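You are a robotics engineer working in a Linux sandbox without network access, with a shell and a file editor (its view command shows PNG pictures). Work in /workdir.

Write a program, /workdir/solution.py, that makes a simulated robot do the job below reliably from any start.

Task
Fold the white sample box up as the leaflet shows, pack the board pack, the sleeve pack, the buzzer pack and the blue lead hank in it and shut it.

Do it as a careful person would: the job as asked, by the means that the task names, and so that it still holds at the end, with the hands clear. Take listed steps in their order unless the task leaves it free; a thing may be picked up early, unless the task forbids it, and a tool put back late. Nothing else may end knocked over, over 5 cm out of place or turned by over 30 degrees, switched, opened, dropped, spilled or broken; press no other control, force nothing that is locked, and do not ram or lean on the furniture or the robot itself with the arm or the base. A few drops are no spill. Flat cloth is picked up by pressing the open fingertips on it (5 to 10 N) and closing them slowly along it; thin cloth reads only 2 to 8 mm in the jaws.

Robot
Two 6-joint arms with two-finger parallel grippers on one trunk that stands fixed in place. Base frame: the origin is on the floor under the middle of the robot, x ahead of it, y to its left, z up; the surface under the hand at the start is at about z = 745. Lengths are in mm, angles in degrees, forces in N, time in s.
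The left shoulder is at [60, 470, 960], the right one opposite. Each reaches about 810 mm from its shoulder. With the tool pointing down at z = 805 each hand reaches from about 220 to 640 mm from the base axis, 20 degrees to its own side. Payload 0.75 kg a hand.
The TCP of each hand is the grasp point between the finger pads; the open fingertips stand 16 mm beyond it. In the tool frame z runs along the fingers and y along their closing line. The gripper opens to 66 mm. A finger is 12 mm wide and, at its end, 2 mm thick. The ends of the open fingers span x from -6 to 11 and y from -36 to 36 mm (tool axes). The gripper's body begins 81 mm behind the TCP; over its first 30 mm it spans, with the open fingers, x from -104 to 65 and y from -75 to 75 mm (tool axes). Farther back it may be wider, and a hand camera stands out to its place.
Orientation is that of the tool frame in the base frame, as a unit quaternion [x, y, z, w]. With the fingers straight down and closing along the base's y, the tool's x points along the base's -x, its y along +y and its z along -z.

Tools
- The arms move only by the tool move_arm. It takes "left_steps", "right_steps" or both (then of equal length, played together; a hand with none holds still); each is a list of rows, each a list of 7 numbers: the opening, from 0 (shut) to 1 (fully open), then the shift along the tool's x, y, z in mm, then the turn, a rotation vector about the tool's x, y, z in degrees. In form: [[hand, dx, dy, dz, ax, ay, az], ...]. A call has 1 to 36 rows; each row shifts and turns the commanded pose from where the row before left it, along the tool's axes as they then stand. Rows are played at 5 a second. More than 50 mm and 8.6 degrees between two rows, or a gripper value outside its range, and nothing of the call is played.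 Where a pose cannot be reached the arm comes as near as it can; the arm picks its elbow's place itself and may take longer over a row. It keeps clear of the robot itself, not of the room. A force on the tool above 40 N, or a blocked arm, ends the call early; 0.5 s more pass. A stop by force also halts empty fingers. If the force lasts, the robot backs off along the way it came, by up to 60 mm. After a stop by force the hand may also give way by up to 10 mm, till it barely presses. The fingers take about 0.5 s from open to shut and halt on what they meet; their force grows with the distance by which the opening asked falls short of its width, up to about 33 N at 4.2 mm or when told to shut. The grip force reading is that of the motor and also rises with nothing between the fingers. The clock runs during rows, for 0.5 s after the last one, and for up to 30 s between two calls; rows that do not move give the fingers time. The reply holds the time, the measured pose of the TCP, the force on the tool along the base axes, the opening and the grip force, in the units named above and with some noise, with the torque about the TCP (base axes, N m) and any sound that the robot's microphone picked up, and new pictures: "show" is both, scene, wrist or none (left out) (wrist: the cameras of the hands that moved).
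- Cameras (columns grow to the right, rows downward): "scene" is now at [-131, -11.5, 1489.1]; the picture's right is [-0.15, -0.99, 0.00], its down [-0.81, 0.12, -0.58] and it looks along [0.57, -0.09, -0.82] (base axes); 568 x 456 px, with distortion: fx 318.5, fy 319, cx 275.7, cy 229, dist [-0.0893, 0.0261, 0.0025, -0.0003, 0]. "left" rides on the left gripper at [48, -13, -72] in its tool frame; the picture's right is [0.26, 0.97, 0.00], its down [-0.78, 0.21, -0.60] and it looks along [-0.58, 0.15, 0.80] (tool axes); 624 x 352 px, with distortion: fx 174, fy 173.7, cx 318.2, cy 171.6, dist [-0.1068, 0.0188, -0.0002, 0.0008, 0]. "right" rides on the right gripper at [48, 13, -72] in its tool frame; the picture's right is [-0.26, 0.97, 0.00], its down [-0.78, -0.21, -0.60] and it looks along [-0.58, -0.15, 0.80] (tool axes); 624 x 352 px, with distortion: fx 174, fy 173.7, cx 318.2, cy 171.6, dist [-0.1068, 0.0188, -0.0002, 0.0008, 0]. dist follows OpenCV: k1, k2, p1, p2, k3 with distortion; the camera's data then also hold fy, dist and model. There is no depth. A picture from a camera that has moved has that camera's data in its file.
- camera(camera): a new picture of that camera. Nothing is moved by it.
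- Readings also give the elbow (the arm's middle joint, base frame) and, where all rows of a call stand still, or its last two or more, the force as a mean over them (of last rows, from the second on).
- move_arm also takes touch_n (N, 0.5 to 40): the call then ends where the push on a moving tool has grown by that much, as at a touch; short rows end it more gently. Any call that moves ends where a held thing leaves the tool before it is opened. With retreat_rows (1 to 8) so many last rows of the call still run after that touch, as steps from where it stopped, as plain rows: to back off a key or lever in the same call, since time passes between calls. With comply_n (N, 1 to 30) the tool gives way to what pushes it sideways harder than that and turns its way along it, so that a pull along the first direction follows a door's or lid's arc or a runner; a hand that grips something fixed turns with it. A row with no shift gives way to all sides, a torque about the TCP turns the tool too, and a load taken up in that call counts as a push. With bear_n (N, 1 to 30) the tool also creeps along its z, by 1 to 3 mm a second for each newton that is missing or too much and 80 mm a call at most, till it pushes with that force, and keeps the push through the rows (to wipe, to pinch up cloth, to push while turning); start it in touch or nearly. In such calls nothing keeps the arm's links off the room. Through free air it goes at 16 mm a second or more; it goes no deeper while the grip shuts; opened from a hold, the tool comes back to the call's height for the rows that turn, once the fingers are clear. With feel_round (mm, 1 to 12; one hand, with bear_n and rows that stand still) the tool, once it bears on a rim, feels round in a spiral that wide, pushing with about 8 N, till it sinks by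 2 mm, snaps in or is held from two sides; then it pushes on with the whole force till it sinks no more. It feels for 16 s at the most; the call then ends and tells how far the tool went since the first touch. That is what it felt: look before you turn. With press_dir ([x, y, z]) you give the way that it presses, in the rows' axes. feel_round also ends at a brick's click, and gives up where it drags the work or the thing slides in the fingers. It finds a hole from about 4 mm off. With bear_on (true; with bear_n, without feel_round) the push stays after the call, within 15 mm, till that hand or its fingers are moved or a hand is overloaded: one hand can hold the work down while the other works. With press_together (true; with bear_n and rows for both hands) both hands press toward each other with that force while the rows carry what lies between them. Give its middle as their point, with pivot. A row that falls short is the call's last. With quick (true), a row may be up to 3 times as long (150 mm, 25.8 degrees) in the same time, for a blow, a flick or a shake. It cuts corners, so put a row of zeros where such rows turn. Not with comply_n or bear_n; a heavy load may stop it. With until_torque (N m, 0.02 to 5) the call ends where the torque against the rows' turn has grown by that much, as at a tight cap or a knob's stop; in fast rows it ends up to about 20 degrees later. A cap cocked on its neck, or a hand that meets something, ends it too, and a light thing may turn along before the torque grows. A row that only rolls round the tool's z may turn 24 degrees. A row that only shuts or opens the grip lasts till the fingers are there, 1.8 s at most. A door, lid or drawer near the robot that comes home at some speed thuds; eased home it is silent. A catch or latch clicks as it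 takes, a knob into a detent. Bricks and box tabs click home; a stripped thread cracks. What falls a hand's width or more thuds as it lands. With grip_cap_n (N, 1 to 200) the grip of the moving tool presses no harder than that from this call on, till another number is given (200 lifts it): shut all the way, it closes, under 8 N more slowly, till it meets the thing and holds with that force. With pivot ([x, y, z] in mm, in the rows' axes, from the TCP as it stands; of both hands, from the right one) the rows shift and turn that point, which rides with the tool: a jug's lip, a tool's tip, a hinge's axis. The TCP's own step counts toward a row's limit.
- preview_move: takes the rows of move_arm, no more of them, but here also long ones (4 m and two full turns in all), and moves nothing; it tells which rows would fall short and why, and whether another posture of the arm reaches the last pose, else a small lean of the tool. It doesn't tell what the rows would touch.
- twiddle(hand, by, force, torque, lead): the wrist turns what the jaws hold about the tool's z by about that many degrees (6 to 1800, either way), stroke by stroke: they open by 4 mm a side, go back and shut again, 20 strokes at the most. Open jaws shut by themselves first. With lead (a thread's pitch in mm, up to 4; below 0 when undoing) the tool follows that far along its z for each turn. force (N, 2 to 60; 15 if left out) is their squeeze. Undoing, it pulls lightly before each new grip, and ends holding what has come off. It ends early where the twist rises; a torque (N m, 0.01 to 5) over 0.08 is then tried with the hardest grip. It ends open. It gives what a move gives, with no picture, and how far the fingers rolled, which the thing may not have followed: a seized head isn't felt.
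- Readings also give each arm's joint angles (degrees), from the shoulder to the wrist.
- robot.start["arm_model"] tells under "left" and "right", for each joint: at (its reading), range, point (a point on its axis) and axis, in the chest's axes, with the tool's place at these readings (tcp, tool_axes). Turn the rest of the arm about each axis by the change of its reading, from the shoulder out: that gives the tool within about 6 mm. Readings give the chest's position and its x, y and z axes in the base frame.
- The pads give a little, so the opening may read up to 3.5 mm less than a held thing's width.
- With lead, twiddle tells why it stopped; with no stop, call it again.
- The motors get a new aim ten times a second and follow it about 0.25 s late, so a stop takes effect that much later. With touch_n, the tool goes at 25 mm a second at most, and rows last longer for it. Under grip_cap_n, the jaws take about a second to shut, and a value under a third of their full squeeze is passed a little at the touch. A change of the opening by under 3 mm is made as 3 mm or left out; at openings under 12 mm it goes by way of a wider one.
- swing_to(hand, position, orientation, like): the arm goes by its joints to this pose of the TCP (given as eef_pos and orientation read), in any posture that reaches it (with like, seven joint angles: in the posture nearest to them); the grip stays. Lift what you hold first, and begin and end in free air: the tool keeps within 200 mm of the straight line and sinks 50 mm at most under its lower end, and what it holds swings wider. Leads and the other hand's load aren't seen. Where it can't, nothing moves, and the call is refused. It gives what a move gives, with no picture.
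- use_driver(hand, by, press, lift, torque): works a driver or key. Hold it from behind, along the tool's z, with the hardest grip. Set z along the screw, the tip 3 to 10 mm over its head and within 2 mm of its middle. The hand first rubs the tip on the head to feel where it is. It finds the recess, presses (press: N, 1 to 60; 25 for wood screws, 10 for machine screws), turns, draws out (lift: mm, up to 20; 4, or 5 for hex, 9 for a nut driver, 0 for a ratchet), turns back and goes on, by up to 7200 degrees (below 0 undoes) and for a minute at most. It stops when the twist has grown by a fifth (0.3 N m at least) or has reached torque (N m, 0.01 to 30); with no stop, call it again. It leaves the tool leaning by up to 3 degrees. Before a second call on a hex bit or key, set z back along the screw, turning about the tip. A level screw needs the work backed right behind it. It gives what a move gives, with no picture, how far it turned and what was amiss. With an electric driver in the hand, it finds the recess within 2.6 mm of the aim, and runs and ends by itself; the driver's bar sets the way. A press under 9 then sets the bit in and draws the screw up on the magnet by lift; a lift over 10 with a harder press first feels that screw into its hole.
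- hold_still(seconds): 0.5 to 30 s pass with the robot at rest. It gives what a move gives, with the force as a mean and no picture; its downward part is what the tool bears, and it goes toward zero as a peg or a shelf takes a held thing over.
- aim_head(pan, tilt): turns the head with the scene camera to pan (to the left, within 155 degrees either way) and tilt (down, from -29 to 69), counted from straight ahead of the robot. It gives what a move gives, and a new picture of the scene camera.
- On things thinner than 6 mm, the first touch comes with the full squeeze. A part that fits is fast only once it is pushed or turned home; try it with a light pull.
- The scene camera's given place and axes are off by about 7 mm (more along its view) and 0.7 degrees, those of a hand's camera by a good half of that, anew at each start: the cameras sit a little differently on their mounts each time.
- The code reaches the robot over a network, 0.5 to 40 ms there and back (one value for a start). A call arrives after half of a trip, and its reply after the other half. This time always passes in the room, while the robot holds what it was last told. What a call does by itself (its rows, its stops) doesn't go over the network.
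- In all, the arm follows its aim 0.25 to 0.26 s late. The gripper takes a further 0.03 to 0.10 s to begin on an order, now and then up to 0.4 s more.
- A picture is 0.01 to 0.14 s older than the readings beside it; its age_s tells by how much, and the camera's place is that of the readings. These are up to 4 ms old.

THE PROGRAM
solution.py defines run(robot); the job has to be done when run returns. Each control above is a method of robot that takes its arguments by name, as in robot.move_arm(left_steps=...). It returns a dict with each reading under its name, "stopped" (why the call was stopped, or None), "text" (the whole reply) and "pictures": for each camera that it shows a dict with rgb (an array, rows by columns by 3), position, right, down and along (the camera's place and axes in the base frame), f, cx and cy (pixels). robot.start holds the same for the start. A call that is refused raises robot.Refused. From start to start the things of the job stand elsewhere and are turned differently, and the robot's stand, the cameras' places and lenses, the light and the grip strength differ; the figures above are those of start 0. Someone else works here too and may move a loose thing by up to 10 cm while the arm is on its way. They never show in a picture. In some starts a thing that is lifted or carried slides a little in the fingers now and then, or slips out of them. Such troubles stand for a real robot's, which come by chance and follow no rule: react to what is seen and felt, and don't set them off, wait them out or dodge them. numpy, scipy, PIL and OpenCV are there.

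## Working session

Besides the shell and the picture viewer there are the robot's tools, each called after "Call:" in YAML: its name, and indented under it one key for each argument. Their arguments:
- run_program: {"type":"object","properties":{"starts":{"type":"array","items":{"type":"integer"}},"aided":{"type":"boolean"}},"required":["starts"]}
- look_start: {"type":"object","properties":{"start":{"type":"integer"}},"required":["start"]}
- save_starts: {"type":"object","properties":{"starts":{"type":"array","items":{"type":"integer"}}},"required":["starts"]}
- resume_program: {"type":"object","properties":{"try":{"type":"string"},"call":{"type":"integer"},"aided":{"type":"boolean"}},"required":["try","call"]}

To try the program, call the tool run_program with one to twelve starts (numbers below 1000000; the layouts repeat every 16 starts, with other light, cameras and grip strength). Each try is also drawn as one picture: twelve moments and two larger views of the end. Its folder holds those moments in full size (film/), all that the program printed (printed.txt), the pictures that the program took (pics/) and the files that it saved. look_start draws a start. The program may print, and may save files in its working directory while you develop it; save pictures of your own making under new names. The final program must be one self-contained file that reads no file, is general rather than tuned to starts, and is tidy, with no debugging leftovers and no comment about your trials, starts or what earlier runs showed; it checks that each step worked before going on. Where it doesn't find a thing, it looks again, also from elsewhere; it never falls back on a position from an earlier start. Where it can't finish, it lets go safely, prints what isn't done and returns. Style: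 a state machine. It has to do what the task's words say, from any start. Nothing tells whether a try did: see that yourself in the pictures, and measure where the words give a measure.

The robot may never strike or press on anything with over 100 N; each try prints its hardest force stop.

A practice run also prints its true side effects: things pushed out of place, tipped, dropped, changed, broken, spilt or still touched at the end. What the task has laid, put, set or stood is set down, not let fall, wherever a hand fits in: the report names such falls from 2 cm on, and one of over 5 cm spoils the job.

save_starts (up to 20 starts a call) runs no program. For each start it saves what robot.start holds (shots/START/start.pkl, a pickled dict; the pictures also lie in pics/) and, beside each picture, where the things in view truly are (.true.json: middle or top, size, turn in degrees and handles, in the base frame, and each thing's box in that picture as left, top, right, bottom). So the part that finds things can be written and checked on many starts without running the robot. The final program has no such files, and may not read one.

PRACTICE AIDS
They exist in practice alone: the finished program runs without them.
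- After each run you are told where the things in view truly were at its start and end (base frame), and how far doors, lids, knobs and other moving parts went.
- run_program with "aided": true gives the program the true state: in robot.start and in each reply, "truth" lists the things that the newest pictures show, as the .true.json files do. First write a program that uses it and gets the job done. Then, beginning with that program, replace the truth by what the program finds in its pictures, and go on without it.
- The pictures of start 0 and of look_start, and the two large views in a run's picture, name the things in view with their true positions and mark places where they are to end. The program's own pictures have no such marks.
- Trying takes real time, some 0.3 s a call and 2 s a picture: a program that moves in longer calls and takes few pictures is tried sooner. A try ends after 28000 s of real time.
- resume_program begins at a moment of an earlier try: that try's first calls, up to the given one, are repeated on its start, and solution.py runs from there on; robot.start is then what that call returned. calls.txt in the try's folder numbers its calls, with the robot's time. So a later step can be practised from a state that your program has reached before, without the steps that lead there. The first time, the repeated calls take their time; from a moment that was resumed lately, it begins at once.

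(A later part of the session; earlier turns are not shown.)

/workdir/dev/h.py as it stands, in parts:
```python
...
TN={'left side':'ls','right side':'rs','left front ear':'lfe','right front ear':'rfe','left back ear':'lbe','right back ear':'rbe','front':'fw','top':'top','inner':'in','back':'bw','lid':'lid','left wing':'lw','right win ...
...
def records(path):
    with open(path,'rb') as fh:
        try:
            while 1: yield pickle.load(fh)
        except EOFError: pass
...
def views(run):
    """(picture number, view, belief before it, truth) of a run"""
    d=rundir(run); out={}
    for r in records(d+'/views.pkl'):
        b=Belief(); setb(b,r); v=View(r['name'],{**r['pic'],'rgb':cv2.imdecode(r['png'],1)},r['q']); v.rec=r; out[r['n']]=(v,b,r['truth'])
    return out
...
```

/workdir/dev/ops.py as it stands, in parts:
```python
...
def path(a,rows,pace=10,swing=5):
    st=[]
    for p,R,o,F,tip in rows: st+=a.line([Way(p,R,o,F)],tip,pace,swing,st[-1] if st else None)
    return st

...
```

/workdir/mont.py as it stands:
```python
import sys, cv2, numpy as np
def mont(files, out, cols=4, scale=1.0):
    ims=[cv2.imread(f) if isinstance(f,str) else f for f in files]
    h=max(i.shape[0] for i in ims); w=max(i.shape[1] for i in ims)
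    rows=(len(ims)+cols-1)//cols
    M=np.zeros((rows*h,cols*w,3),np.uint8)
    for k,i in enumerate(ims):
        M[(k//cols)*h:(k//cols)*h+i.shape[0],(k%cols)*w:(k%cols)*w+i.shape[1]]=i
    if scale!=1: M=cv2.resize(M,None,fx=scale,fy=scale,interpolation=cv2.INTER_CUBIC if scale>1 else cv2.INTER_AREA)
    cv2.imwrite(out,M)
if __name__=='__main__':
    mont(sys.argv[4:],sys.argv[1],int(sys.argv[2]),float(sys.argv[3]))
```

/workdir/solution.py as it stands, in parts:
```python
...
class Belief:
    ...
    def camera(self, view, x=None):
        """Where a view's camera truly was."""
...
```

View /tmp/m.png

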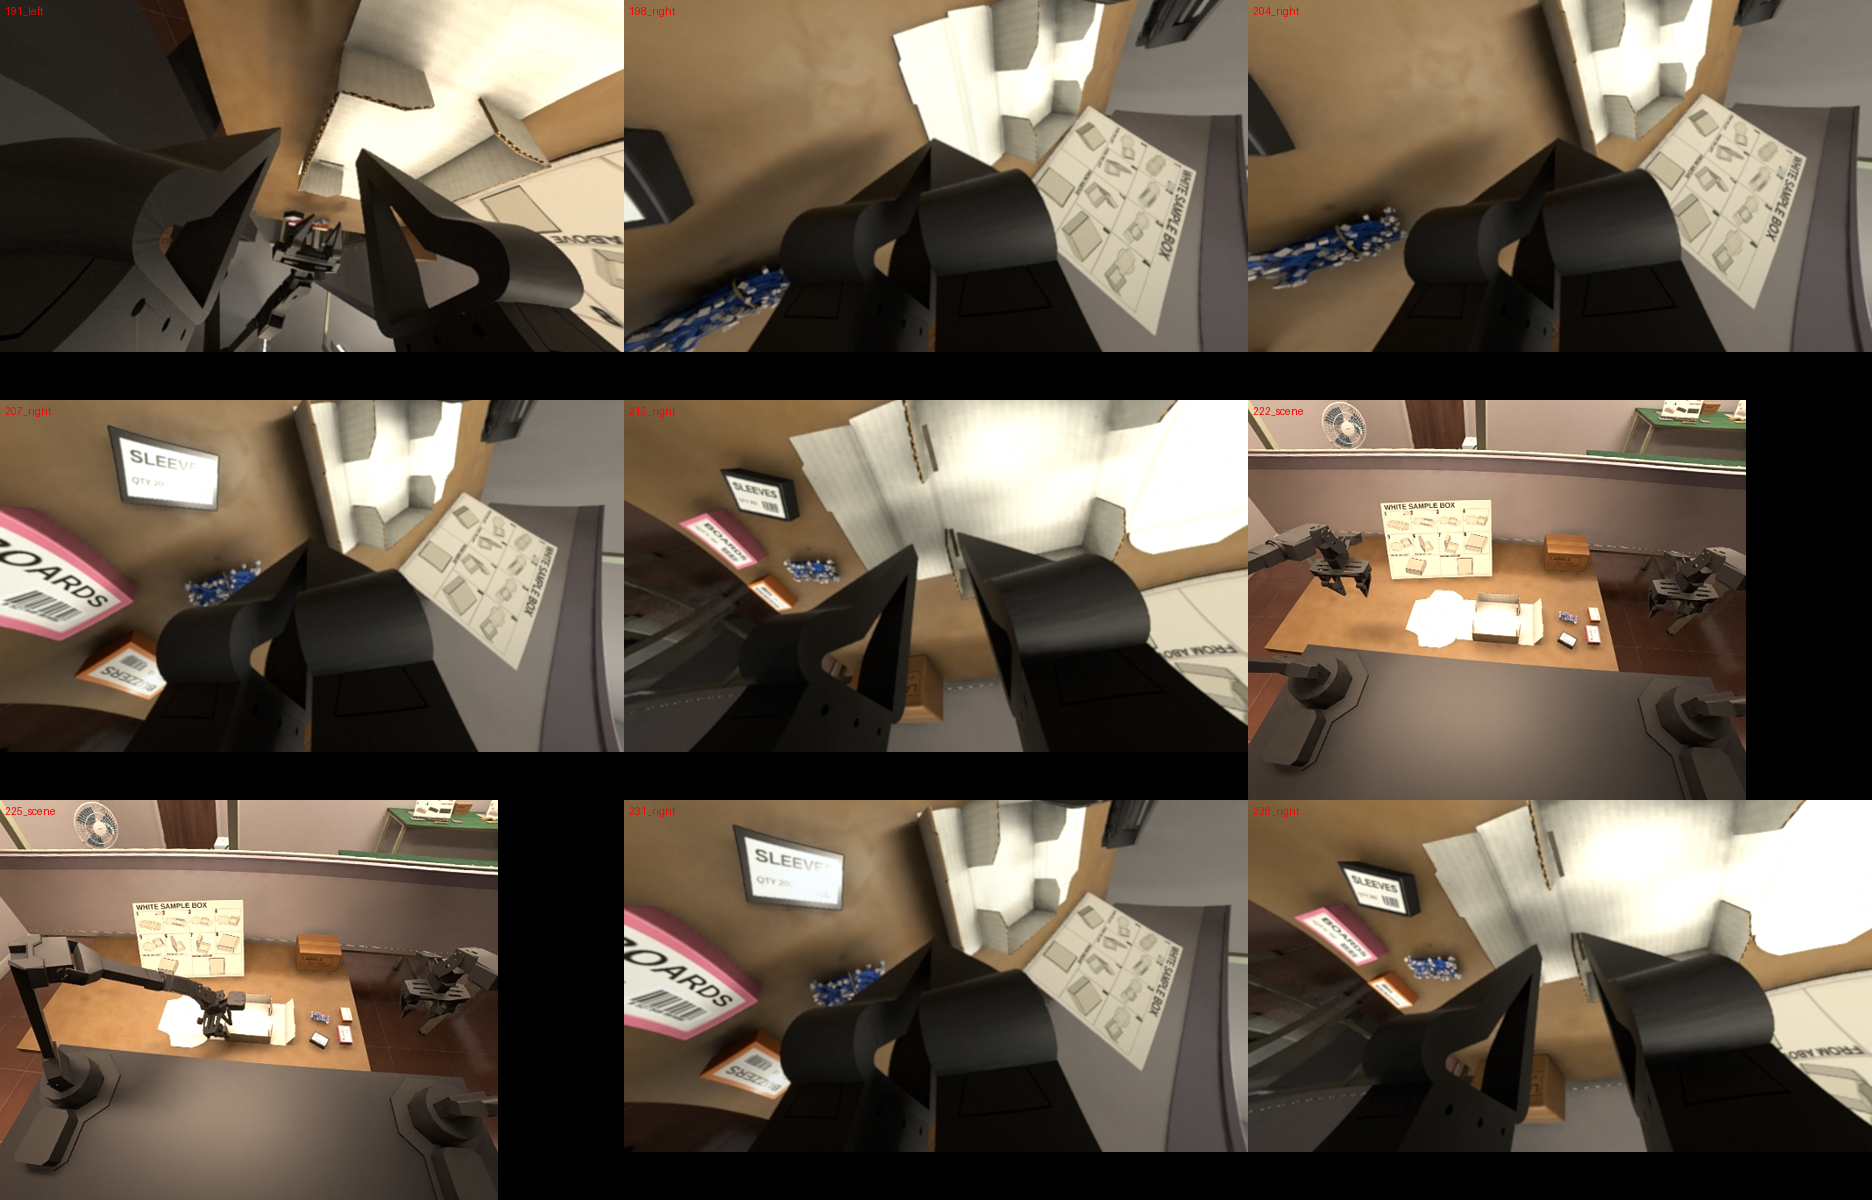

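```bash
cd /workdir && cat dev/h.py; cat dev/lg.sh; sed -n 150,178p runs/097_start710014/calls.txt
```

```text
# dev harness: executes src/*, adds logging, checkpoints and dry runs
import sys,pickle,glob,json,os,time,traceback,types
sys.path.insert(0,'/workdir/dev'); sys.path.insert(0,'/workdir')
for _f in sorted(glob.glob('/workdir/src/*.py')):
    if not _f.endswith('z_run.py'): _src=globals().get('_src','')+open(_f).read()
_src+=open('/workdir/src/z_run.py').read()
open('/tmp/all.py','w').write(_src); exec(compile(_src,'/tmp/all.py','exec'))
from mont import mont
np.set_printoptions(precision=1,suppress=True,linewidth=220)
TN={'left side':'ls','right side':'rs','left front ear':'lfe','right front ear':'rfe','left back ear':'lbe','right back ear':'rbe','front':'fw','top':'top','inner':'in','back':'bw','lid':'lid','left wing':'lw','right wing':'rw','flap':'flap'}
def cname(k): return {'front wall':'front','wall top':'top','inner wall':'inner','back wall':'back'}.get(k,k.replace('lid wing','wing').replace('lid flap','flap'))
LOG=[None]
def log(*a):
    if LOG[0] is None: print(*a)
    else: print(*a,file=LOG[0],flush=True)
class Spy:
    """wraps robot: counts calls, keeps the truth"""
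    def __init__(s,robot): s._r=robot; s.start=robot.start; s.n=0; s.truth={}; s.Refused=robot.Refused; s.t=0; s.fresh=set(); s.took(robot.start)
    def took(s,r):
        s.last=r; s.t=r.get('time',s.t); s.fresh=set()
        for t in r.get('truth',[]) or []:
            k=cname(t['name'].replace('white sample box','').strip() or 'box'); s.truth[k]=t; s.fresh.add(k)
        if r.get('heard'): log('   HEARD',s.n,r['heard'])
        return r
    def __getattr__(s,k):
        f=getattr(s._r,k)
        def g(**a):
            r=f(**a); s.n+=1; return s.took(r)
        return g
def truebox(spy):
    G={'right side':(86.5,0),'left side':(-86.5,0),'back':(0,79),'front':(0,-79),'box':(0,0)}; T=spy.truth
    ks=[k for k in G if k in spy.fresh]
    if len(ks)<3: return None
    A=np.array([G[k] for k in ks],float); B=np.array([T[k].get('pivot',T[k]['centre'])[:2] for k in ks])
    a=(A-A.mean(0))@[1,1j]; b=(B-B.mean(0))@[1,1j]; y=np.angle((b*a.conj()).sum())
    return np.r_[B.mean(0)-rz(y)[:2,:2]@A.mean(0),y]
def overlay(b,v,x=None,sc=2,full=False):
    x=b.x if x is None else x
    im=cv2.resize(v.rgb[...,::-1],None,fx=sc,fy=sc,interpolation=cv2.INTER_CUBIC)
    c=b.contour(v,x)
    P=lambda p:tuple(int(round(a*sc+(sc-1)/2)) for a in p)
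    if full:
        for p in v.project(b.camera(v,x),b.rim(x)): cv2.circle(im,P(p),0,(255,0,0),-1)
    if len(c.pick):
        off,found=b.find_edges(v,c,2.5)
        for p,o,f,sh in zip(c.uv,off,found,c.shade): cv2.circle(im,P(p),1,((200,200,0) if sh else (0,200,0)) if f and abs(o)<1.2 else (255,0,255) if sh else (0,0,255),-1)
    return im
def loadview(f,q=None):
    c=json.load(open(f[:-3]+'json')); c['rgb']=cv2.imread(f)[...,::-1].copy(); return View(f.split('_')[-1][:-4],c,q)
def records(path):
    with open(path,'rb') as fh:
        try:
            while 1: yield pickle.load(fh)
        except EOFError: pass
def setb(b,r):
    if 'belief' in r:
        d=copy.deepcopy(r['belief']); vars(b).update(d)
        if 'backdrop' in d: b.table=Table(d['backdrop'][0]-4,r.get('vars',{}).get('right_edge',-400),d['backdrop'][1]+4,-100); del b.backdrop
        else: b.table=Table(*d['table'])
        return
    old=['box','creases','scene mount','scene glare',None,'left joints','left mount','left glare','right joints','right mount','right glare']; n=0; I=[];O=[]
    for k in old:
        m=6 if k is None else len(b.at[k])
        if k: I+=list(b.at[k]); O+=range(n,n+m)
        n+=m
    b.x[I]=r['x'][O]; b.cov[np.ix_(I,I)]=r['cov'][np.ix_(O,O)]; b.backdrop=r['backdrop']; b.calibrated=b.cov[b.at['left mount'][0],b.at['left mount'][0]]<1e-6; b.adopt(Fit(b.x,b.cov,0,0))
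    for k in CREASES:
        i=b.crease(k)
        if b.cov[i,i]>1e-7: b.creep[i]=rad(4 if 'ear' in k else 1)
        elif 'ear' in k and b.angle(k): b.creep[i]=rad(1.5)
def rundir(r): return r if os.path.isdir(r) else sorted(glob.glob(f'/workdir/runs/{r}*'))[-1]
def views(run):
    """(picture number, view, belief before it, truth) of a run"""
    d=rundir(run); out={}
    for r in records(d+'/views.pkl'):
        b=Belief(); setb(b,r); v=View(r['name'],{**r['pic'],'rgb':cv2.imdecode(r['png'],1)},r['q']); v.rec=r; out[r['n']]=(v,b,r['truth'])
    return out
BYNAME={p.name:p for p in PACKS}
def site():
    fr=[f for f in traceback.extract_stack() if f.filename.endswith('all.py') and f.name not in('move','play','travel','look','sight','locate','grip','wait','approach','see_front','overview','call','<listcomp>','<genexpr>','run')]
    return f'{fr[-1].name}:{fr[-1].lineno}' if fr else 'exp'
_best=best_spot; LASTSPOT=[]
def best_spot(scores,least,points,base,taken):
    LASTSPOT[:]=_best(scores,-1,points,base,taken),np.max(scores); return _best(scores,least,points,base,taken)
def _logged(fn):
    def g(belief,view,pack,*a,**k):
        r=fn(belief,view,pack,*a,**k); t=SPY[0].truth.get(pack.name) if SPY else None; sp,score=LASTSPOT
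        if SPY: log(f'    {pack.name[:6]} {fn.__name__[5:]} {score:.2f} {"at" if r else "NONE"}',sp.point[:2],round(deg(sp.yaw)),*(('err',(sp.point-t['centre'])[:2],round((deg(sp.yaw)-t['yaw']+90)%180-90),'tilt',t['tilt'],'z',t['centre'][2]) if t and pack.name in SPY[0].fresh else ()))
        return r
    return g
find_on_table,find_in_box=_logged(find_on_table),_logged(find_in_box)
SPY=[]; WATCH=[]; ARGS=[]
class Dev(Job):
    def __init__(s,robot):
        super().__init__(Spy(robot)); SPY[:]=[s.robot]
    def play(s,plans,**k):
        try: super().play(plans,**k)
        finally:
            for a in plans: log(f'[{s.robot.n}] {site()} {a.hand[0]}',s.box.local(a.where(a.goal.tip)),'lag',a.lag()@s.box.axes,'o',a.opening,'F',round(norm(s.robot.last[a.hand+'_contact_force'])),s.watch())
    def watch(s):
        r=s.robot; t=truebox(r); ks=[k for k in WATCH if k in r.truth]
        return ' '.join(f"{TN[k]}{'' if k in r.fresh else '?'}={r.truth[k]['now']:.0f}" for k in ks if abs(r.truth[k]['now'])>.5)
    def look(s,name,aim=None):
        v=super().look(name,aim); r=s.robot; b=s.belief; pic={k:x for k,x in r.last['pictures'][name].items() if k!='rgb'}
        with open('views.pkl','ab') as f: pickle.dump(dict(n=r.n,name=name,pic=pic,png=cv2.imencode('.png',v.rgb)[1],q=v.q,belief={**vars(b),'table':tuple(b.table)},truth={k:r.truth[k] for k in r.fresh},site=site(),args=ARGS[-1] if ARGS else None,held=bool(s.holding),all=r.truth),f)
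        return v
    def report(s,tag):
        r,b=s.robot,s.belief; t=truebox(r); P=V(1,1,180/np.pi)
        log(f'[{r.n}] {site()} {tag}',b['place']*P,*(('err',(b['place']-t)*P) if t is not None else ()),
            ' '.join(f"{TN[k]}={b.angle(k):.0f}/{r.truth[k]['now']:.0f}" for k in CREASES if k in r.truth and (abs(r.truth[k]['now']-b.angle(k))>3.5 or b.cov[b.crease(k),b.crease(k)]>rad(1.5)**2 or k in WATCH and b.angle(k))))
    def sight(s,camera,**k):
        ARGS.append(k); v=super().sight(camera,**k); ARGS.clear(); s.report(f'SEE {camera} {FITS[-1] if v else ("FAIL",TRIED[-4:])}'); return v
    def calibrate_arm(s,arm,target):
        n=len(FITS)
        try: super().calibrate_arm(arm,target)
        finally: b=s.belief; s.report(f'CAL {FITS[n:]} {deg(b[arm.hand+" joints"])} {b[arm.hand+" mount"][:3]} z {b["box"][3]:.1f} glare {b[arm.hand+" glare"]}')
    def peek(s,*cams):
        for c in cams or ('scene',): s.look(c); s.report('peek')
    def save(s,state):
        r=s.robot.hold_still(seconds=.5)
        d={k:v for k,v in vars(s).items() if k not in('note','robot','belief','arms','left','right','packed','spots','holding','load','done')}
        st=dict(state=state,key=(r['time'],*r['left_eef_pos'],*r['right_eef_pos']),belief={**vars(s.belief),'table':tuple(s.belief.table)},n=s.robot.n,truth=s.robot.truth,vars=d,
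                packed={p.name:tuple(v) for p,v in s.packed.items()},done=[getattr(k,'name',k) for k in s.done],spots={p.name:tuple(v) for p,v in s.spots.items()},holding={a.hand:v for a,v in s.holding.items()},
                arms={h:dict(goal=tuple(a.goal),lean=a.lean,command=a.command,doubt=a.doubt) for h,a in s.arms.items()})
        with open('ck2.pkl','ab') as f: pickle.dump(st,f)
        log(f'== {state}: call {s.robot.n} t={r["time"]:.0f}')
    def load_(s,st):
        setb(s.belief,st); s.robot.n=st['n']; s.robot.truth={**st['truth'],**s.robot.truth}; vars(s).update(st['vars'])
        s.packed={BYNAME[n]:Spot(*v) if len(v)==2 else Spot(v,0.) for n,v in st.get('packed',{}).items()}; s.done={BYNAME.get(k,k) for k in st.get('done',s.done)}; s.spots={BYNAME[n]:Spot(*v[:2]) for n,v in st['spots'].items()}; s.holding={s.arms[h]:v for h,v in st['holding'].items()}
        for h,a in s.arms.items():
            d=st['arms'][h]; a.goal=Step(*d['goal']); a.lean,a.command,a.doubt=d['lean'],d['command'],d['doubt']
        return st['state']
    def restore(s):
        r=s.robot.start
        if r['time']==0: return 'survey'
        key=V(r['time'],*r['left_eef_pos'],*r['right_eef_pos'])
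        for f in sorted(glob.glob('/workdir/runs/*/ck2.pkl'))[::-1]:
            for st in records(f):
                d=np.abs(V(*st['key'])-key)
                if d[0]<.06 and d[1:].max()<.8: return s.load_(st)
        raise SystemExit('no checkpoint')
FITS,TRIED=[],[]
_adopt,_fit=Belief.adopt,Belief.fit
def _a(s,f): FITS.append((f.good,f.bad)); _adopt(s,f)
def _f(s,*a,**k): f=_fit(s,*a,**k); TRIED.append((f.good,f.bad)); return f
Belief.adopt,Belief.fit=_a,_f
def drive(robot,stop='finished',first=None,troubles=2,cls=None):
    LOG[0]=open('log.txt','w'); j=(cls or Dev)(robot); state=j.restore(); state=first or state; t0=time.time(); n=[0]
    def note(state,e):
        m=f'TROUBLE in {state} call {j.robot.n}: {e} '+str([t.lineno for t in traceback.extract_tb(e.__traceback__) if t.filename.endswith('all.py')][1:]); log(m); print(m); n[0]+=1
        j.peek('scene','left','right')
    j.note=note
    while state not in (stop,'finished') and j.tries[state]<MOST_TRIES and n[0]<=troubles:
        try: state=j.step(state)
        except Exception: log(traceback.format_exc()); print(traceback.format_exc(-2)); break
        j.save(state)
    print('ended at',state,'t',round(j.robot.t),'calls',j.robot.n,'real',round(time.time()-t0))
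    return j

def ticket():
    import fcntl
    with open('/tmp/ticket','a+') as f:
        fcntl.flock(f,fcntl.LOCK_EX); f.seek(0); n=len(f.read()); f.write('x'); return n
def faulty(plan):
    """plan: 'state.function.k.fraction[d]' items; the k-th move of that function in that state is cut short (d: its load is dropped)"""
    F={}
    for w in plan.split():
        st,fn,k,fr=w.split('.'); F[st,fn,int(k)]=int(fr.rstrip('d'))/100,fr.endswith('d')
    class Faulty(Dev):
        seen=Counter(); now=[None]
        def step(s,state): s.now[0]=state; return super().step(state)
        def play(s,plans,**k):
            key=s.now[0],site().split(':')[0]; s.seen[key]+=1; f=F.pop((*key,s.seen[key]),None)
            if not f: return super().play(plans,**k)
            k.pop('free',None); super().play({a:st[:max(1,int(len(st)*f[0]))] for a,st in plans.items()},**k)
            if f[1]:
                a=s.right; super().play({a:a.line(dwell(4,opening=a.opening+14)+dwell(4,opening=0))})
            for a in s.arms.values(): a.halt(settled=True)
            raise Trouble(f'FAULT {key[1]}.{s.seen[key]}')
    print('plan',plan); return Faulty
#!/bin/bash
# lg.sh RUN from to [width]
awk -v a=$2 -v b=$3 '{ if (match($0,/^\[[0-9]+\]/)) n=substr($0,2,RLENGTH-2)+0; if (n>=a && n<=b) print }' $(ls -d /workdir/runs/$1* | tail -1)/log.txt | grep -v "peek\|park:\|let_go\|^==" | tr -s ' ' | cut -c1-${4:-140}
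150 406.6 s move_arm
151 411.3 s move_arm
152 423.9 s hold_still
153 427.0 s move_arm
154 430.3 s move_arm
155 432.9 s move_arm
156 435.1 s move_arm
157 439.0 s move_arm
158 439.0 s camera
159 440.9 s move_arm
160 442.8 s move_arm
161 443.6 s move_arm
162 445.3 s move_arm
163 449.3 s move_arm
164 449.3 s camera
165 450.8 s move_arm
166 452.1 s move_arm
167 453.2 s move_arm
168 455.8 s move_arm
169 462.9 s move_arm
170 462.9 s camera
171 466.0 s move_arm
172 467.3 s move_arm
173 467.4 s camera
174 471.8 s move_arm
175 474.4 s move_arm
176 476.1 s move_arm
177 477.7 s move_arm
178 479.2 s move_arm
```

```bash
cd /workdir && cat src/d_bench.py
```

```text
# ---------------------------------------------------------------- finding and handling the things

# Calibration poses about a target: along and across the line from the shoulder, height, the two leans, spin.
CALIBRATION = [(0, 0, 140, 0, 0, 130), (50, 10, 80, .5, 0, -40), (-50, 0, 80, .25, -.35, 85),
               (0, 40, 80, .1, .35, 180), (40, -50, 80, .45, -.25, -120)]
HEAD_AIMS = [(5, 52), (22, 48), (-12, 48), (5, 62)]


class Bench(Rig):
    """The rig with what it knows of the table, the box and the packs."""

    def __init__(self, robot):
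        super().__init__(robot)
        self.holding = {}       # arm: the part of the box that it holds
        self.spots = {}         # pack: where it lies on the table
        self.packed = {}        # pack: where it lies in the box, in the box's frame
        self.load = None        # the pack in the right hand, and its frame at the fingertips

    @property
    def table(self):
        return self.belief.table

    @property
    def loose(self):
        return [pack for pack in PACKS if pack not in self.packed]

    @property
    def box(self):
        """The frame on the table under the middle of the box's floor."""
        x, y, yaw, rise = self.belief['box'][:4]
        return Frame(rz(yaw), V(x, y, TABLE + rise))

    def panel(self, name, pitch=0.0, angles=None):
        """The flat blank's frame as it rides on a panel, with the box tipped about its front edge."""
        R, t = (part[NUMBER[name]] for part in self.belief.frames(self.belief.bent(angles or {})))
        Q, edge = turn(self.box.axes[:, 0] * rad(pitch)), self.box.point(0, -80.5, 0)
        return Frame(Q @ R, edge + Q @ (t - edge))

    @property
    def headroom(self):
        """The height at which fingertips pass over all of the box."""
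        return max(80, self.belief.rim()[:, 2].max() - TABLE + 35)

    def sight(self, camera, moved=None, guesses=({},), turns=40, aim=None):
        """Fit the box to a new picture, from each guess at its creases; search if it is not where it was."""
        view, belief = self.look(camera, aim), self.belief
        belief.loosen((3 if self.holding else 6) if moved is None else moved)
        for name in set().union(*guesses):
            belief.bend(name, belief.angle(name), 7)
        fit = belief.best_fit(view, guesses)
        if not fit.sound and turns:
            lost = copy.deepcopy(belief)
            lost.suppose(lost.at['place'], lost.search(view, rad(np.arange(-turns, turns + 1, 5))), (15, 15, 0.1))
            fit = max(fit, lost.best_fit(view, guesses), key=lambda f: f.merit)
        if fit.sound:
            belief.adopt(fit)
        return view if fit.sound else None

    def locate(self, *cameras, **options):
        """Find the box with the first of the cameras that shows it."""
        for camera in cameras:
            view = self.sight(camera, **options)
            if view:
                return view
        raise Trouble('the box is not seen')

    def overview(self, **options):
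        """Find the box with the head camera, turning the head if need be."""
        for aim in HEAD_AIMS:
            view = self.sight('scene', aim=aim, **options)
            if view:
                return view
        raise Trouble('the box is not seen')

    def approach(self, arm, way, height=80, **options):
        """Go to a way that is clear of the box, and look from there."""
        aimed = self.box.origin
        self.travel(arm, way, height)
        self.locate(arm.hand, 'scene', **options)
        if norm(self.box.origin - aimed) > 20:
            raise Trouble('the box has moved')

    def calibrate_arm(self, arm, target):
        """Learn an arm's joint errors and its camera's mount from views of the blank."""
        belief, out = self.belief, unit((target - shoulder(arm.hand)) * [1, 1, 0])
        across, used = np.cross(EZ, out) * SIDE[arm.hand], 0
        for along, aside, height, lean, tilt, spin in CALIBRATION:
            point = target + along * out + aside * across + height * EZ
            axes = tool(lean * out + tilt * across - EZ, x=np.cos(rad(spin)) * out + np.sin(rad(spin)) * across)
            self.travel(arm, Way(point, arm.eased(point, axes), JAW), height=75)
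            view, guesses = self.look(arm.hand), np.tile(belief.x, (3, 1))
            guesses[:, belief.at[arm.hand + ' joints'][3]] += rad([0, -4, 4])
            fit = max((belief.fit(view, guess) for guess in guesses[:1 if used else 3]), key=lambda f: f.merit)
            if fit.sound:
                belief.adopt(fit)
                used += 1
        if used < 4:
            raise Trouble(f'the {arm.hand} camera does not show the blank')

    def carry(self, arm, x, y, yaw=0.0):
        """Slide the box, which the arm grips, to a place."""
        box, (p, R) = self.box, arm.pose(arm.goal.q)
        there = Frame(rz(rad(yaw)), V(x, y, box.origin[2]))
        self.move(arm, there.way(box.local(p), box.axes.T @ R), pace=12, swing=3)
        self.belief.x[self.belief.at['place']] = x, y, rad(yaw)
        self.belief.loosen(2)

    def grip(self, arm, low, high, what, rows=5, **options):
        """Shut the jaws, and check that they hold something of the right thickness."""
        self.move(arm, *dwell(rows, opening=0), **options)
        if not low < arm.opening < high:
            raise Trouble(f'the {arm.hand} hand missed {what}')

    # ------------------------------------------------------------ packs

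    def find_packs(self, view, packs):
        """Note where some packs show on the table."""
        near, right, foot, _ = self.table
        for pack in sorted(packs, key=lambda pack: pack is SLEEVE):
            taken = [spot.point for other, spot in self.spots.items() if other is not pack]
            spot = find_on_table(self.belief, view, pack, (near, right), (foot + 90, 400), 2.5, taken)
            if spot:
                self.spots[pack] = spot

    def find_inside(self, pack):
        """Where the right hand's camera shows a pack in the box, or None."""
        view = self.sight('right') or self.look('right')
        return find_in_box(self.belief, view, pack, [self.box.point(*spot.point) for spot in self.packed.values()])

    def find_again(self, pack, spot, trust):
        """Where the right hand's camera shows a pack near a spot, or None."""
        if spot.point[2] > TABLE:
            return self.find_inside(pack)
        return find_on_table(self.belief, self.look('right'), pack, spot.point[:2] - 45, spot.point[:2] + 45, 1.5,
                             [other.point for other in self.spots.values()], trust)

    def seek(self, pack):
        """Look for a pack with the head camera, then with the right hand's camera from several places."""
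        self.spots.pop(pack, None)
        self.park(self.right)
        self.find_packs(self.look('scene'), self.loose)
        for x, y in ((360, -260), (460, -200), (460, -70), (360, -120)):
            if pack not in self.spots:
                point = V(x, y, TABLE + 150)
                self.travel(self.right, Way(point, self.right.eased(point, DOWN), JAW), height=150)
                self.find_packs(self.look('right'), [pack])
        if pack not in self.spots:
            raise Trouble(f'the {pack.name} is not found')

    def over(self, spot, height):
        """The way with the right hand's jaws across a pack."""
        along = V(np.cos(spot.yaw), np.sin(spot.yaw), 0)
        axes = tool(-EZ, x=-along if along @ (1, 0.3, 0) > 0 else along)
        point = spot.point + height * EZ
        return Way(point, self.right.eased(point, axes))

    def in_reach(self, spot):
        return norm((spot.point - shoulder('right'))[:2]) < 610

    def drag(self, pack):
        """Press on a pack that lies too far off and draw it nearer."""
        arm, spot = self.right, self.spots[pack]
        off = (spot.point - shoulder('right')) * [1, 1, 0]
        back = unit(-unit(off) - 0.3 * EY)
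        start = spot.point + 6 * back + pack.height * EZ
        end = start + back * (norm(off) - 555)
        tip = V(6, 0, 16)
        axes = arm.eased(start, tool(-EZ - 0.4 * back, x=back), tip)
        self.move(arm, Way(start + 12 * EZ, axes, 22, tip=tip), free=True)
        self.move(arm, Way(start, tip=tip), *dwell(2, push=-6 * EZ), Way(push=2 * back - 6 * EZ), Way(end, tip=tip),
                  Way(push=0), Way(end + 30 * EZ, tip=tip), pace=8)
        self.spots[pack] = spot._replace(point=spot.point + end - start)

    def grasp(self, pack, spot):
        """Go down on a pack and grip it across its width; if that fails, open and rise again."""
        arm, way = self.right, self.over(spot, 4)
        by_the_box = np.abs(self.box.local(spot.point)[:2]).max() < 140
        rise, opening = (58, pack.width + 12) if by_the_box else (32, JAW)
        way = way._replace(point=way.point + EZ * abs(way.axes[2, 1]) * pack.width / 2, opening=opening)
        self.travel(arm, way._replace(point=way.point + rise * EZ), height=rise + 4)
        self.move(arm, way, Way(), pace=10)
        if arm.lag()[2] > -8:
            self.move(arm, *dwell(6, opening=0), grip_cap_n=20)
            if abs(arm.opening - pack.width + 1.5) < 6:
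                p, R = arm.pose(arm.q)
                self.load = pack, Frame(R.T @ rz(spot.yaw), R.T @ (spot.point - p))
                return True
        self.move(arm, *dwell(4, opening=opening), Way(way.point + 66 * EZ))
        return False

    def pick(self, pack):
        """Find a pack from close by, draw it nearer if need be, and grip it.

        The hand's shade may hide a rim's colour, so that is not insisted on once a second look has borne the place out.
        """
        arm = self.right
        for attempt, height in enumerate((85, 85, 85, 110, 85, 110, 85, 110)):
            if pack not in self.spots:
                self.seek(pack)
            spot = self.spots.pop(pack)
            above, out = self.over(spot, height), unit((spot.point - shoulder('right')) * [1, 1, 0])
            axes = above.axes if self.in_reach(spot) else arm.eased(above.point, tool(0.4 * out - EZ, x=-out))
            self.travel(arm, Way(above.point, axes, JAW), height=85)
            seen = self.find_again(pack, spot, 0.55 if attempt else 0)
            if not seen:
                continue
            self.spots[pack] = seen
            if norm(seen.point - spot.point) > 22:
                continue
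            if not self.in_reach(seen):
                self.drag(pack)
                continue
            if self.grasp(pack, seen):
                del self.spots[pack]
                return
        raise Trouble(f'the {pack.name} cannot be picked up')

    def over_place(self, point, yaw, height):
        """The way that has the gripped pack at a height over a place."""
        (pack, held), arm = self.load, self.right
        R, tip = arm.pose(arm.goal.q)[1], TIP + held.origin
        lengthwise = rz(yaw) if (R @ held.axes)[:, 0] @ rz(yaw)[:, 0] > 0 else rz(yaw + np.pi)
        axes = arm.eased(point, lengthwise @ held.axes.T, tip)
        tilt = np.abs((axes @ held.axes)[2, :2]) @ (pack.length / 2, pack.width / 2)
        return Way(point + EZ * (height + tilt), axes, tip=tip)

    def hover(self, point, yaw, height):
        """Lift the gripped pack and carry it over a place."""
        pack, way, p = self.load[0], self.over_place(point, yaw, height), self.right.pose(self.right.goal.q)[0]
        self.move(self.right, Way(V(*p[:2], point[2] + height + 4)), way, Way(), swing=6)
        if self.right.opening < pack.width - 10:
            raise Trouble(f'the {pack.name} slipped out')

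    def set_down(self, point, yaw, height):
        """Set the gripped pack down on a place, let go of it and rise to a height."""
        arm, pack, way = self.right, self.load[0], self.over_place(point, yaw, 0)
        self.move(arm, way._replace(point=way.point + 12 * EZ), Way(), pace=12)
        self.move(arm, way._replace(point=way.point + arm.lag() * [1, 1, 0]), Way(push=-2 * EZ), Way(), pace=5)
        self.load = None
        self.move(arm, *dwell(4, opening=pack.width + 7, push=0), way._replace(point=way.point + height * EZ),
                  pace=12, grip_cap_n=200)

    def put_aside(self, height):
        pack, place = self.load[0], self.free_place()
        self.hover(place, 0, height)
        self.set_down(place, 0, 36)
        self.spots[pack] = Spot(place, 0.0)

    def free_place(self):
        """A place on the right of the table, clear of the other packs."""
        near, right, _, _ = self.table
        places = grid((max(near + 50, 300), max(right + 42, -380)), (min(near + 270, 540), -175), 5).reshape(-1, 3)
        room = np.min([np.full(len(places), 95)] + [norm(places - s.point, axis=1) for s in self.spots.values()], 0)
        return places[np.argmax(room - 0.05 * norm(places - (350, -300, TABLE), axis=1))]
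```

```bash
cd /workdir && cat > dev/stub_truth.py <<'E'
def run(robot):
    seen={}
    for c in ('right','left','scene'):
        r=robot.camera(camera=c)
        for t in r.get('truth',[]): seen[t['name']]=t
    for k,t in seen.items():
        if 'now' in t: print(k,round(t['now'],1),[round(v) for v in t.get('pivot',t['centre'])])
    print(r['right_eef_pos'],r['left_eef_pos'])
E
cp dev/stub_truth.py solution.py
```

```text
(no output)
```

Call:
resume_program:
  try: "097_start710014"
  call: 164
  aided: true

```text
start 710014: the program crashed; ended at 449 s after 3 calls; force stops 0; side effects: kit box left side is still touched; picture: runs/098_start710014/film.png
truly, at the start (base frame, mm): white sample box middle [408.0, 213.0, 746.0], turned 19.0 degrees; board pack middle [346.0, -65.0, 755.0], turned 40.0 degrees; white sample box inside top [407.0, 214.0, 748.0], turned 19.0 degrees; sleeve pack middle [315.0, -219.0, 754.0], turned 60.0 degrees; buzzer pack middle [470.0, -30.0, 754.0], turned -132.0 degrees; blue lead hank middle [409.0, -230.0, 755.0], turned -105.0 degrees; white sample box left front ear middle [336.0, 77.0, 746.0], turned to -0.0 degrees (shut 90.0, open 0.0); white sample box left side middle [301.0, 176.0, 746.0], turned to -0.0 degrees (shut 90.0, open 0.0); white sample box front wall middle [441.0, 113.0, 746.0], turned to -0.0 degrees (shut 90.0, open 0.0); white sample box wall top middle [451.0, 86.0, 746.0], turned to -0.0 degrees (shut 90.0, open 0.0); white sample box inner wall middle [460.0, 59.0, 746.0], turned to -0.0 degrees (shut 90.0, open 0.0); white sample box left back ear middle [268.0, 275.0, 746.0], turned to 0.0 degrees (shut 90.0, open 0.0); white sample box back wall middle [374.0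, 312.0, 746.0], turned to -0.0 degrees (shut 90.0, open 0.0); white sample box right front ear middle [548.0, 149.0, 746.0], turned to -0.0 degrees (shut 90.0, open 0.0); white sample box right side middle [514.0, 249.0, 746.0], turned to -0.0 degrees (shut 90.0, open 0.0); white sample box left lid wing middle [244.0, 376.0, 746.0], turned to 0.0 degrees (shut 90.0, open 0.0)
truly, at the end (base frame, mm): white sample box middle [378.0, 131.0, 747.0], turned 1.0 degrees; board pack middle [342.0, -309.0, 755.0], turned 1.0 degrees; white sample box inside top [378.0, 133.0, 748.0], turned 1.0 degrees; sleeve pack middle [315.0, -219.0, 754.0], turned 60.0 degrees; buzzer pack middle [430.0, -329.0, 754.0], turned -178.0 degrees; blue lead hank middle [409.0, -230.0, 755.0], turned -105.0 degrees; white sample box left side middle [292.0, 130.0, 772.0], turned to 89.6 degrees (shut 90.0, open 0.0); white sample box left back ear middle [318.0, 208.0, 772.0], turned to 86.1 degrees (shut 90.0, open 0.0); white sample box inner wall middle [382.0, -31.0, 747.0], turned to 0.1 degrees (shut 90.0, open 0.0); white sample box wall top middle [381.0, -2.0, 747.0], turned to -0.1 degrees (shut 90.0, open 0.0); white sample box back wall middle [376.0, 236.0, 747.0], turned to 0.1 degrees (shut 90.0, open 0.0); white sample box left front ear middle [322.0, 52.0, 773.0], turned to 84.1 degrees (shut 90.0, open 0.0); white sample box front wall middle [380.0, 27.0, 747.0], turned to 0.1 degrees (shut 90.0, open 0.0); white sample box right back ear middle [435.0, 210.0, 772.0], turned to 86.6 degrees (shut 90.0, open 0.0); white sample box right front ear middle [437.0, 56.0, 773.0], turned to 88.3 degrees (shut 90.0, open 0.0); white sample box left lid wing middle [272.0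, 337.0, 747.0], turned to 0.3 degrees (shut 90.0, open 0.0)
truly, parts that move: white sample box left front ear turns from 90 (shut) to 0 (open) degrees: -0 at the start, -44.7 to 141.4 on the way, 84.1 at the end; white sample box left side turns from 90 (shut) to 0 (open) degrees: -0 at the start, -0 to 152.4 on the way, 89.6 at the end; white sample box front wall turns from 90 (shut) to 0 (open) degrees: -0 at the start, -3.3 to 1.5 on the way, 0.1 at the end; white sample box wall top turns from 90 (shut) to 0 (open) degrees: -0 at the start, -0.2 to 1.1 on the way, -0.1 at the end; white sample box inner wall turns from 90 (shut) to 0 (open) degrees: -0 at the start, -0 to 1.7 on the way, 0.1 at the end; white sample box left back ear turns from 90 (shut) to 0 (open) degrees: 0 at the start, -45.1 to 144.6 on the way, 86.1 at the end; white sample box back wall turns from 90 (shut) to 0 (open) degrees: -0 at the start, -1.4 to 0.6 on the way, 0.1 at the end; white sample box right front ear turns from 90 (shut) to 0 (open) degrees: -0 at the start, -49.8 to 148.8 on the way, 88.3 at the end
white sample box left side 89.6 [292, 130, 747]
white sample box left back ear 86.1 [290, 205, 773]
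white sample box inner wall 0.1 [381, -5, 747]
white sample box wall top -0.1 [381, 1, 747]
white sample box back wall 0.1 [376, 211, 747]
white sample box left front ear 84.1 [293, 54, 773]
white sample box front wall 0.1 [380, 52, 747]
white sample box right back ear 86.6 [463, 209, 773]
white sample box right front ear 88.3 [467, 58, 773]
white sample box left lid wing 0.3 [292, 334, 747]
Traceback (most recent call last):
  File "solution.py", line 8, in run
    print(r['right_eef_pos'],r['left_eef_pos'])
          ~^^^^^^^^^^^^^^^^^
KeyError: 'right_eef_pos'
```

```bash
cd /workdir && cat > dev/earstat.py <<'E'
import sys; sys.path.insert(0,'/workdir/dev')
from h import *
import glob
for d in sorted(glob.glob('/workdir/runs/0[789]*')):
    if not os.path.exists(d+'/views.pkl'): continue
    out=[]
    try:
        for r in records(d+'/views.pkl'):
            if r['site'].startswith('front:'):
                a=r['all']; out.append(' '.join(f"{TN[k]}={a[k]['now']:.0f}" for k in('left front ear','right front ear','left back ear','right back ear','front','top','inner') if k in a))
    except Exception as e: continue
    if out: print(os.path.basename(d),' | '.join(out[:3]))
E
python3 dev/earstat.py | tail -90
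```

```text
078_start160 lfe=84 rfe=86 lbe=85 rbe=88 fw=0 top=-0 in=0 | lfe=86 rfe=88 lbe=85 rbe=88 fw=36 top=1 in=1
078_start161 lfe=83 rfe=87 lbe=86 rbe=87 fw=0 top=-0 in=0 | lfe=85 rfe=89 lbe=86 rbe=87 fw=34 top=1 in=1
078_start162 lfe=84 rfe=88 lbe=86 rbe=88 fw=0 top=-0 in=0 | lfe=86 rfe=88 lbe=86 rbe=88 fw=36 top=1 in=1
078_start164 lfe=86 rfe=88 lbe=86 rbe=87 fw=0 top=-0 in=0 | lfe=86 rfe=88 lbe=85 rbe=87 fw=35 top=1 in=1
078_start165 lfe=84 rfe=88 lbe=85 rbe=87 fw=0 top=0 in=0 | lfe=86 rfe=89 lbe=85 rbe=87 fw=37 top=1 in=1
078_start166 lfe=84 rfe=88 lbe=86 rbe=88 fw=0 top=-0 in=0 | lfe=86 rfe=88 lbe=86 rbe=88 fw=36 top=1 in=1
078_start167 lfe=85 rfe=88 lbe=86 rbe=88 fw=0 top=-0 in=0 | lfe=86 rfe=88 lbe=86 rbe=88 fw=35 top=1 in=1
078_start168 lfe=85 rfe=88 lbe=86 rbe=88 fw=0 top=-0 in=0 | lfe=86 rfe=88 lbe=86 rbe=88 fw=34 top=1 in=1
081_start9000 lfe=84 rfe=88 lbe=86 rbe=87 fw=0 top=-0 in=0 | lfe=85 rfe=89 lbe=86 rbe=87 fw=35 top=1 in=1
089_start201 lfe=84 rfe=88 lbe=87 rbe=87 fw=0 top=0 in=0 | lfe=85 rfe=88 lbe=87 rbe=87 fw=33 top=1 in=1
089_start203 lfe=84 rfe=88 lbe=86 rbe=87 fw=0 top=-0 in=0 | lfe=85 rfe=88 lbe=86 rbe=87 fw=35 top=1 in=1
089_start206 lfe=84 rfe=88 lbe=86 rbe=87 fw=-0 top=-0 in=0 | lfe=86 rfe=89 lbe=86 rbe=87 fw=35 top=1 in=1
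089_start211 lfe=84 rfe=88 lbe=86 rbe=88 fw=0 top=-0 in=0 | lfe=86 rfe=88 lbe=86 rbe=88 fw=35 top=1 in=1
089_start212 lfe=84 rfe=87 lbe=86 rbe=88 fw=0 top=0 in=0 | lfe=86 rfe=88 lbe=86 rbe=87 fw=37 top=1 in=1
089_start215 lfe=84 rfe=88 lbe=86 rbe=87 fw=0 top=-0 in=0 | lfe=84 rfe=88 lbe=86 rbe=87 fw=0 top=2 in=4 | lfe=86 rfe=88 lbe=86 rbe=87 fw=34 top=3 in=5
091_start108410 lfe=86 rfe=88 lbe=86 rbe=88 fw=0 top=-0 in=0 | lfe=86 rfe=88 lbe=85 rbe=88 fw=36 top=1 in=1
091_start119612 lfe=86 rfe=88 lbe=85 rbe=88 fw=0 top=-0 in=0 | lfe=86 rfe=88 lbe=85 rbe=88 fw=36 top=1 in=1
091_start130813 lfe=84 rfe=87 lbe=85 rbe=88 fw=0 top=-0 in=0 | lfe=86 rfe=88 lbe=85 rbe=88 fw=36 top=1 in=1
091_start142014 lfe=84 rfe=87 lbe=85 rbe=88 fw=0 top=-0 in=0 | lfe=86 rfe=88 lbe=85 rbe=87 fw=36 top=1 in=1
091_start153215 lfe=84 rfe=87 lbe=86 rbe=87 fw=0 top=-0 in=0 | lfe=86 rfe=88 lbe=86 rbe=87 fw=37 top=1 in=1
091_start30000 lfe=84 rfe=88 lbe=85 rbe=88 fw=0 top=-0 in=0 | lfe=85 rfe=88 lbe=85 rbe=88 fw=36 top=1 in=1
091_start41201 lfe=83 rfe=87 lbe=86 rbe=88 fw=0 top=-0 in=0 | lfe=85 rfe=87 lbe=86 rbe=87 fw=30 top=19 in=1
091_start52402 lfe=84 rfe=89 lbe=86 rbe=87 fw=0 top=-0 in=0 | lfe=86 rfe=89 lbe=86 rbe=87 fw=36 top=1 in=1
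091_start63604 lfe=85 rfe=88 lbe=85 rbe=88 fw=0 top=-0 in=0 | lfe=86 rfe=88 lbe=85 rbe=88 fw=37 top=1 in=1
091_start74805 lfe=85 rfe=88 lbe=85 rbe=88 fw=0 top=-0 in=0 | lfe=86 rfe=88 lbe=85 rbe=88 fw=35 top=1 in=1
091_start86006 lfe=84 rfe=88 lbe=86 rbe=88 fw=0 top=-0 in=0 | lfe=86 rfe=89 lbe=86 rbe=88 fw=35 top=1 in=1
091_start97208 lfe=85 rfe=88 lbe=86 rbe=88 fw=0 top=-0 in=0 | lfe=86 rfe=88 lbe=86 rbe=88 fw=33 top=1 in=1
096_start41201 lfe=85 rfe=88 lbe=85 rbe=84 fw=0 top=-0 in=0 | lfe=86 rfe=88 lbe=85 rbe=84 fw=36 top=1 in=1
```

```bash
cd /workdir && sed -n 1,75p src/b_model.py
```

```text
# ---------------------------------------------------------------- the box

CARD = 3.0


def both_halves(half):
    half = np.array(half, float)
    return np.r_[half, half[::-1] * [-1, 1]]


def make_panels():
    """name: (parent, point of the crease, its axis, outline), on the flat blank.

    The blank's origin is the middle of its floor, its x points to the right side, its y to the lid.
    """
    panels = {
        'floor': (None, None, None, both_halves([(86.5, -79), (86.5, 79)])),
        'front': ('floor', (0, -79), -EX, both_halves([(86.7, -130.2), (86.7, -79)])),
        'top': ('front', (0, -130.2), -EX, both_halves([(84.2, -136.9), (84.2, -130.2)])),
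        'inner': ('top', (0, -136.9), -EX, both_halves(
            [(30, -187.5), (31, -190.5), (64, -190.5), (65, -187.5), (81.5, -187.5), (84.2, -136.9)])),
        'back': ('floor', (0, 79), EX, both_halves([(86.7, 79), (86.7, 130.2)])),
        'lid': ('back', (0, 130.2), EX, both_halves([(82, 130.2), (82, 278.2)])),
        'flap': ('lid', (0, 278.2), EX, both_halves([(77, 278.2), (66, 320.4)])),
    }
    side = np.array([(86.5, -75.8), (138, -75.8), (138, 75.8), (86.5, 75.8)])
    wing = np.array([(82, 136.3), (91, 138.3), (99, 143.4), (107, 152), (116, 165.5), (125, 183), (125, 254.8),
                     (82, 271.5)])
    for s, name in ((1, 'right'), (-1, 'left')):
        panels[name + ' side'] = ('floor', (86.5 * s, 0), -s * EY, (side * [s, 1])[::s])
        for e, end, far in ((1, 'back', 134.3), (-1, 'front', 136.6)):
            ear = np.array([(90, 75.8), (136, 75.8), (136, far - 20.3), (126, far), (90, far)])
            panels[f'{name} {end} ear'] = (name + ' side', (0, 75.8 * e), e * EX, (ear * [s, e])[::s * e])
        panels[name + ' wing'] = ('lid', (82 * s, 0), -s * EY, (wing * [s, 1])[::s])
    return panels


PANELS = make_panels()
NUMBER = {name: k for k, name in enumerate(PANELS)}
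CREASES = list(PANELS)[1:]


def outline_points(step=4.0):
    """Points along all panels' outlines: panel number, place, and the way the outline runs there."""
    rows = []
    for k, panel in enumerate(PANELS.values()):
        for a, b in zip(panel[3], np.roll(panel[3], -1, 0)):
            n = max(1, int(norm(b - a) / step))
            rows += [(k, *(a + (b - a) * (i + 0.5) / n), *unit(b - a), norm(b - a)) for i in range(n)]
    rows = np.array(rows)
    zero = np.zeros(len(rows))
    return rows[:, 0].astype(int), np.c_[rows[:, 1:3], zero], np.c_[rows[:, 3:5], zero], rows[:, 5] > 6


def blank_map():
    """The flat blank in cells of half a millimetre, each with its panel's number or -1."""
    cells = np.full((1100, 600), -1, np.int16)
    for k, panel in enumerate(PANELS.values()):
        cv2.fillPoly(cells, [np.round(2 * (panel[3] + BLANK_ORIGIN)).astype(np.int32)], k)
    return cells


RIM_PANEL, RIM, RIM_WAY, RIM_LONG = outline_points()
BLANK_ORIGIN = V(150, 200)
BLANK = blank_map()


def panel_frames(place, angles):
    """For each panel the R and t that take its middle plane from the flat blank into the base frame."""
    R, t = [turn(V(place[4], place[5], 0)) @ rz(place[2])], [V(place[0], place[1], TABLE + CARD / 2 + place[3])]
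    for name, angle in zip(CREASES, angles):
        parent, point, axis, _ = PANELS[name]
        k, Q, c = NUMBER[parent], turn(axis * angle), V(*point, 0)
        R.append(R[k] @ Q)
```

```bash
cd /workdir && cat > dev/stub_truth.py <<'E'
def run(robot):
    seen={}
    for c in ('right','left','scene'):
        r=robot.camera(camera=c)
        for t in r.get('truth',[]): seen[t['name']]=t
    print('; '.join(f"{k[17:]} {t['now']:.1f} {[round(v) for v in t.get('pivot',t['centre'])]}" for k,t in seen.items() if 'now' in t))
    r=robot.start
    print(r['right_eef_pos'],r['right_contact_force'],r['left_eef_pos'],r['left_contact_force'])
E
cp dev/stub_truth.py solution.py
```

```text
(no output)
```

Call:
resume_program:
  try: "097_start710014"
  call: 167
  aided: true

```text
start 710014: the program ran to its end; ended at 453 s after 3 calls; force stops 0; side effects: kit box left side is still touched; kit box inner is still touched; picture: runs/099_start710014/film.png
truly, at the start (base frame, mm): white sample box middle [408.0, 213.0, 746.0], turned 19.0 degrees; board pack middle [346.0, -65.0, 755.0], turned 40.0 degrees; white sample box inside top [407.0, 214.0, 748.0], turned 19.0 degrees; sleeve pack middle [315.0, -219.0, 754.0], turned 60.0 degrees; buzzer pack middle [470.0, -30.0, 754.0], turned -132.0 degrees; blue lead hank middle [409.0, -230.0, 755.0], turned -105.0 degrees; white sample box left front ear middle [336.0, 77.0, 746.0], turned to -0.0 degrees (shut 90.0, open 0.0); white sample box left side middle [301.0, 176.0, 746.0], turned to -0.0 degrees (shut 90.0, open 0.0); white sample box front wall middle [441.0, 113.0, 746.0], turned to -0.0 degrees (shut 90.0, open 0.0); white sample box wall top middle [451.0, 86.0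, 746.0], turned to -0.0 degrees (shut 90.0, open 0.0); white sample box inner wall middle [460.0, 59.0, 746.0], turned to -0.0 degrees (shut 90.0, open 0.0); white sample box left back ear middle [268.0, 275.0, 746.0], turned to 0.0 degrees (shut 90.0, open 0.0); white sample box back wall middle [374.0, 312.0, 746.0], turned to -0.0 degrees (shut 90.0, open 0.0); white sample box right front ear middle [548.0, 149.0, 746.0], turned to -0.0 degrees (shut 90.0, open 0.0); white sample box right side middle [514.0, 249.0, 746.0], turned to -0.0 degrees (shut 90.0, open 0.0); white sample box left lid wing middle [244.0, 376.0, 746.0], turned to 0.0 degrees (shut 90.0, open 0.0)
truly, at the end (base frame, mm): white sample box middle [379.0, 131.0, 766.0], turned 1.0 degrees; board pack middle [342.0, -309.0, 755.0], turned 1.0 degrees; white sample box inside top [379.0, 133.0, 768.0], turned 1.0 degrees; sleeve pack middle [315.0, -219.0, 754.0], turned 60.0 degrees; buzzer pack middle [430.0, -329.0, 754.0], turned -178.0 degrees; blue lead hank middle [409.0, -230.0, 755.0], turned -105.0 degrees; white sample box inner wall middle [383.0, -31.0, 771.0], turned to 0.1 degrees (shut 90.0, open 0.0); white sample box left side middle [293.0, 130.0, 802.0], turned to 83.7 degrees (shut 90.0, open 0.0); white sample box left back ear middle [319.0, 208.0, 799.0], turned to 86.1 degrees (shut 90.0, open 0.0); white sample box wall top middle [382.0, -2.0, 770.0], turned to -0.1 degrees (shut 90.0, open 0.0); white sample box front wall middle [381.0, 26.0, 769.0], turned to -0.2 degrees (shut 90.0, open 0.0); white sample box back wall middle [376.0, 236.0, 764.0], turned to 0.1 degrees (shut 90.0, open 0.0); white sample box left front ear middle [324.0, 52.0, 804.0],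 turned to 84.1 degrees (shut 90.0, open 0.0); white sample box right front ear middle [441.0, 57.0, 788.0], turned to 88.3 degrees (shut 90.0, open 0.0); white sample box right back ear middle [437.0, 211.0, 784.0], turned to 86.6 degrees (shut 90.0, open 0.0); white sample box left lid wing middle [272.0, 336.0, 772.0], turned to 0.3 degrees (shut 90.0, open 0.0)
truly, parts that move: white sample box left front ear turns from 90 (shut) to 0 (open) degrees: -0 at the start, -0 to 84.1 on the way, 84.1 at the end; white sample box left side turns from 90 (shut) to 0 (open) degrees: -0 at the start, -0 to 89.7 on the way, 83.7 at the end; white sample box front wall turns from 90 (shut) to 0 (open) degrees: -0 at the start, -0.2 to 0.1 on the way, -0.2 at the end; white sample box wall top turns from 90 (shut) to 0 (open) degrees: -0 at the start, -0.1 to -0 on the way, -0.1 at the end; white sample box inner wall turns from 90 (shut) to 0 (open) degrees: -0 at the start, -0 to 0.1 on the way, 0.1 at the end; white sample box left back ear turns from 90 (shut) to 0 (open) degrees: 0 at the start, 0 to 86.1 on the way, 86.1 at the end; white sample box back wall turns from 90 (shut) to 0 (open) degrees: -0 at the start, -0 to 0.1 on the way, 0.1 at the end; white sample box right front ear turns from 90 (shut) to 0 (open) degrees: -0 at the start, -0 to 88.3 on the way, 88.3 at the end
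inner wall 0.1 [382, -6, 770]; left side 83.7 [293, 129, 776]; left back ear 86.1 [291, 206, 800]; wall top -0.1 [382, 1, 770]; front wall -0.2 [381, 52, 769]; back wall 0.1 [377, 210, 764]; left front ear 84.1 [295, 54, 804]; right front ear 88.3 [470, 58, 785]; right back ear 86.6 [466, 210, 781]; left lid wing 0.3 [292, 333, 770]
[387.4, -68.2, 772.3] [-10.0, -11.2, 5.9] [297.6, 173.7, 817.8] [7.9, -7.6, -8.6]
```

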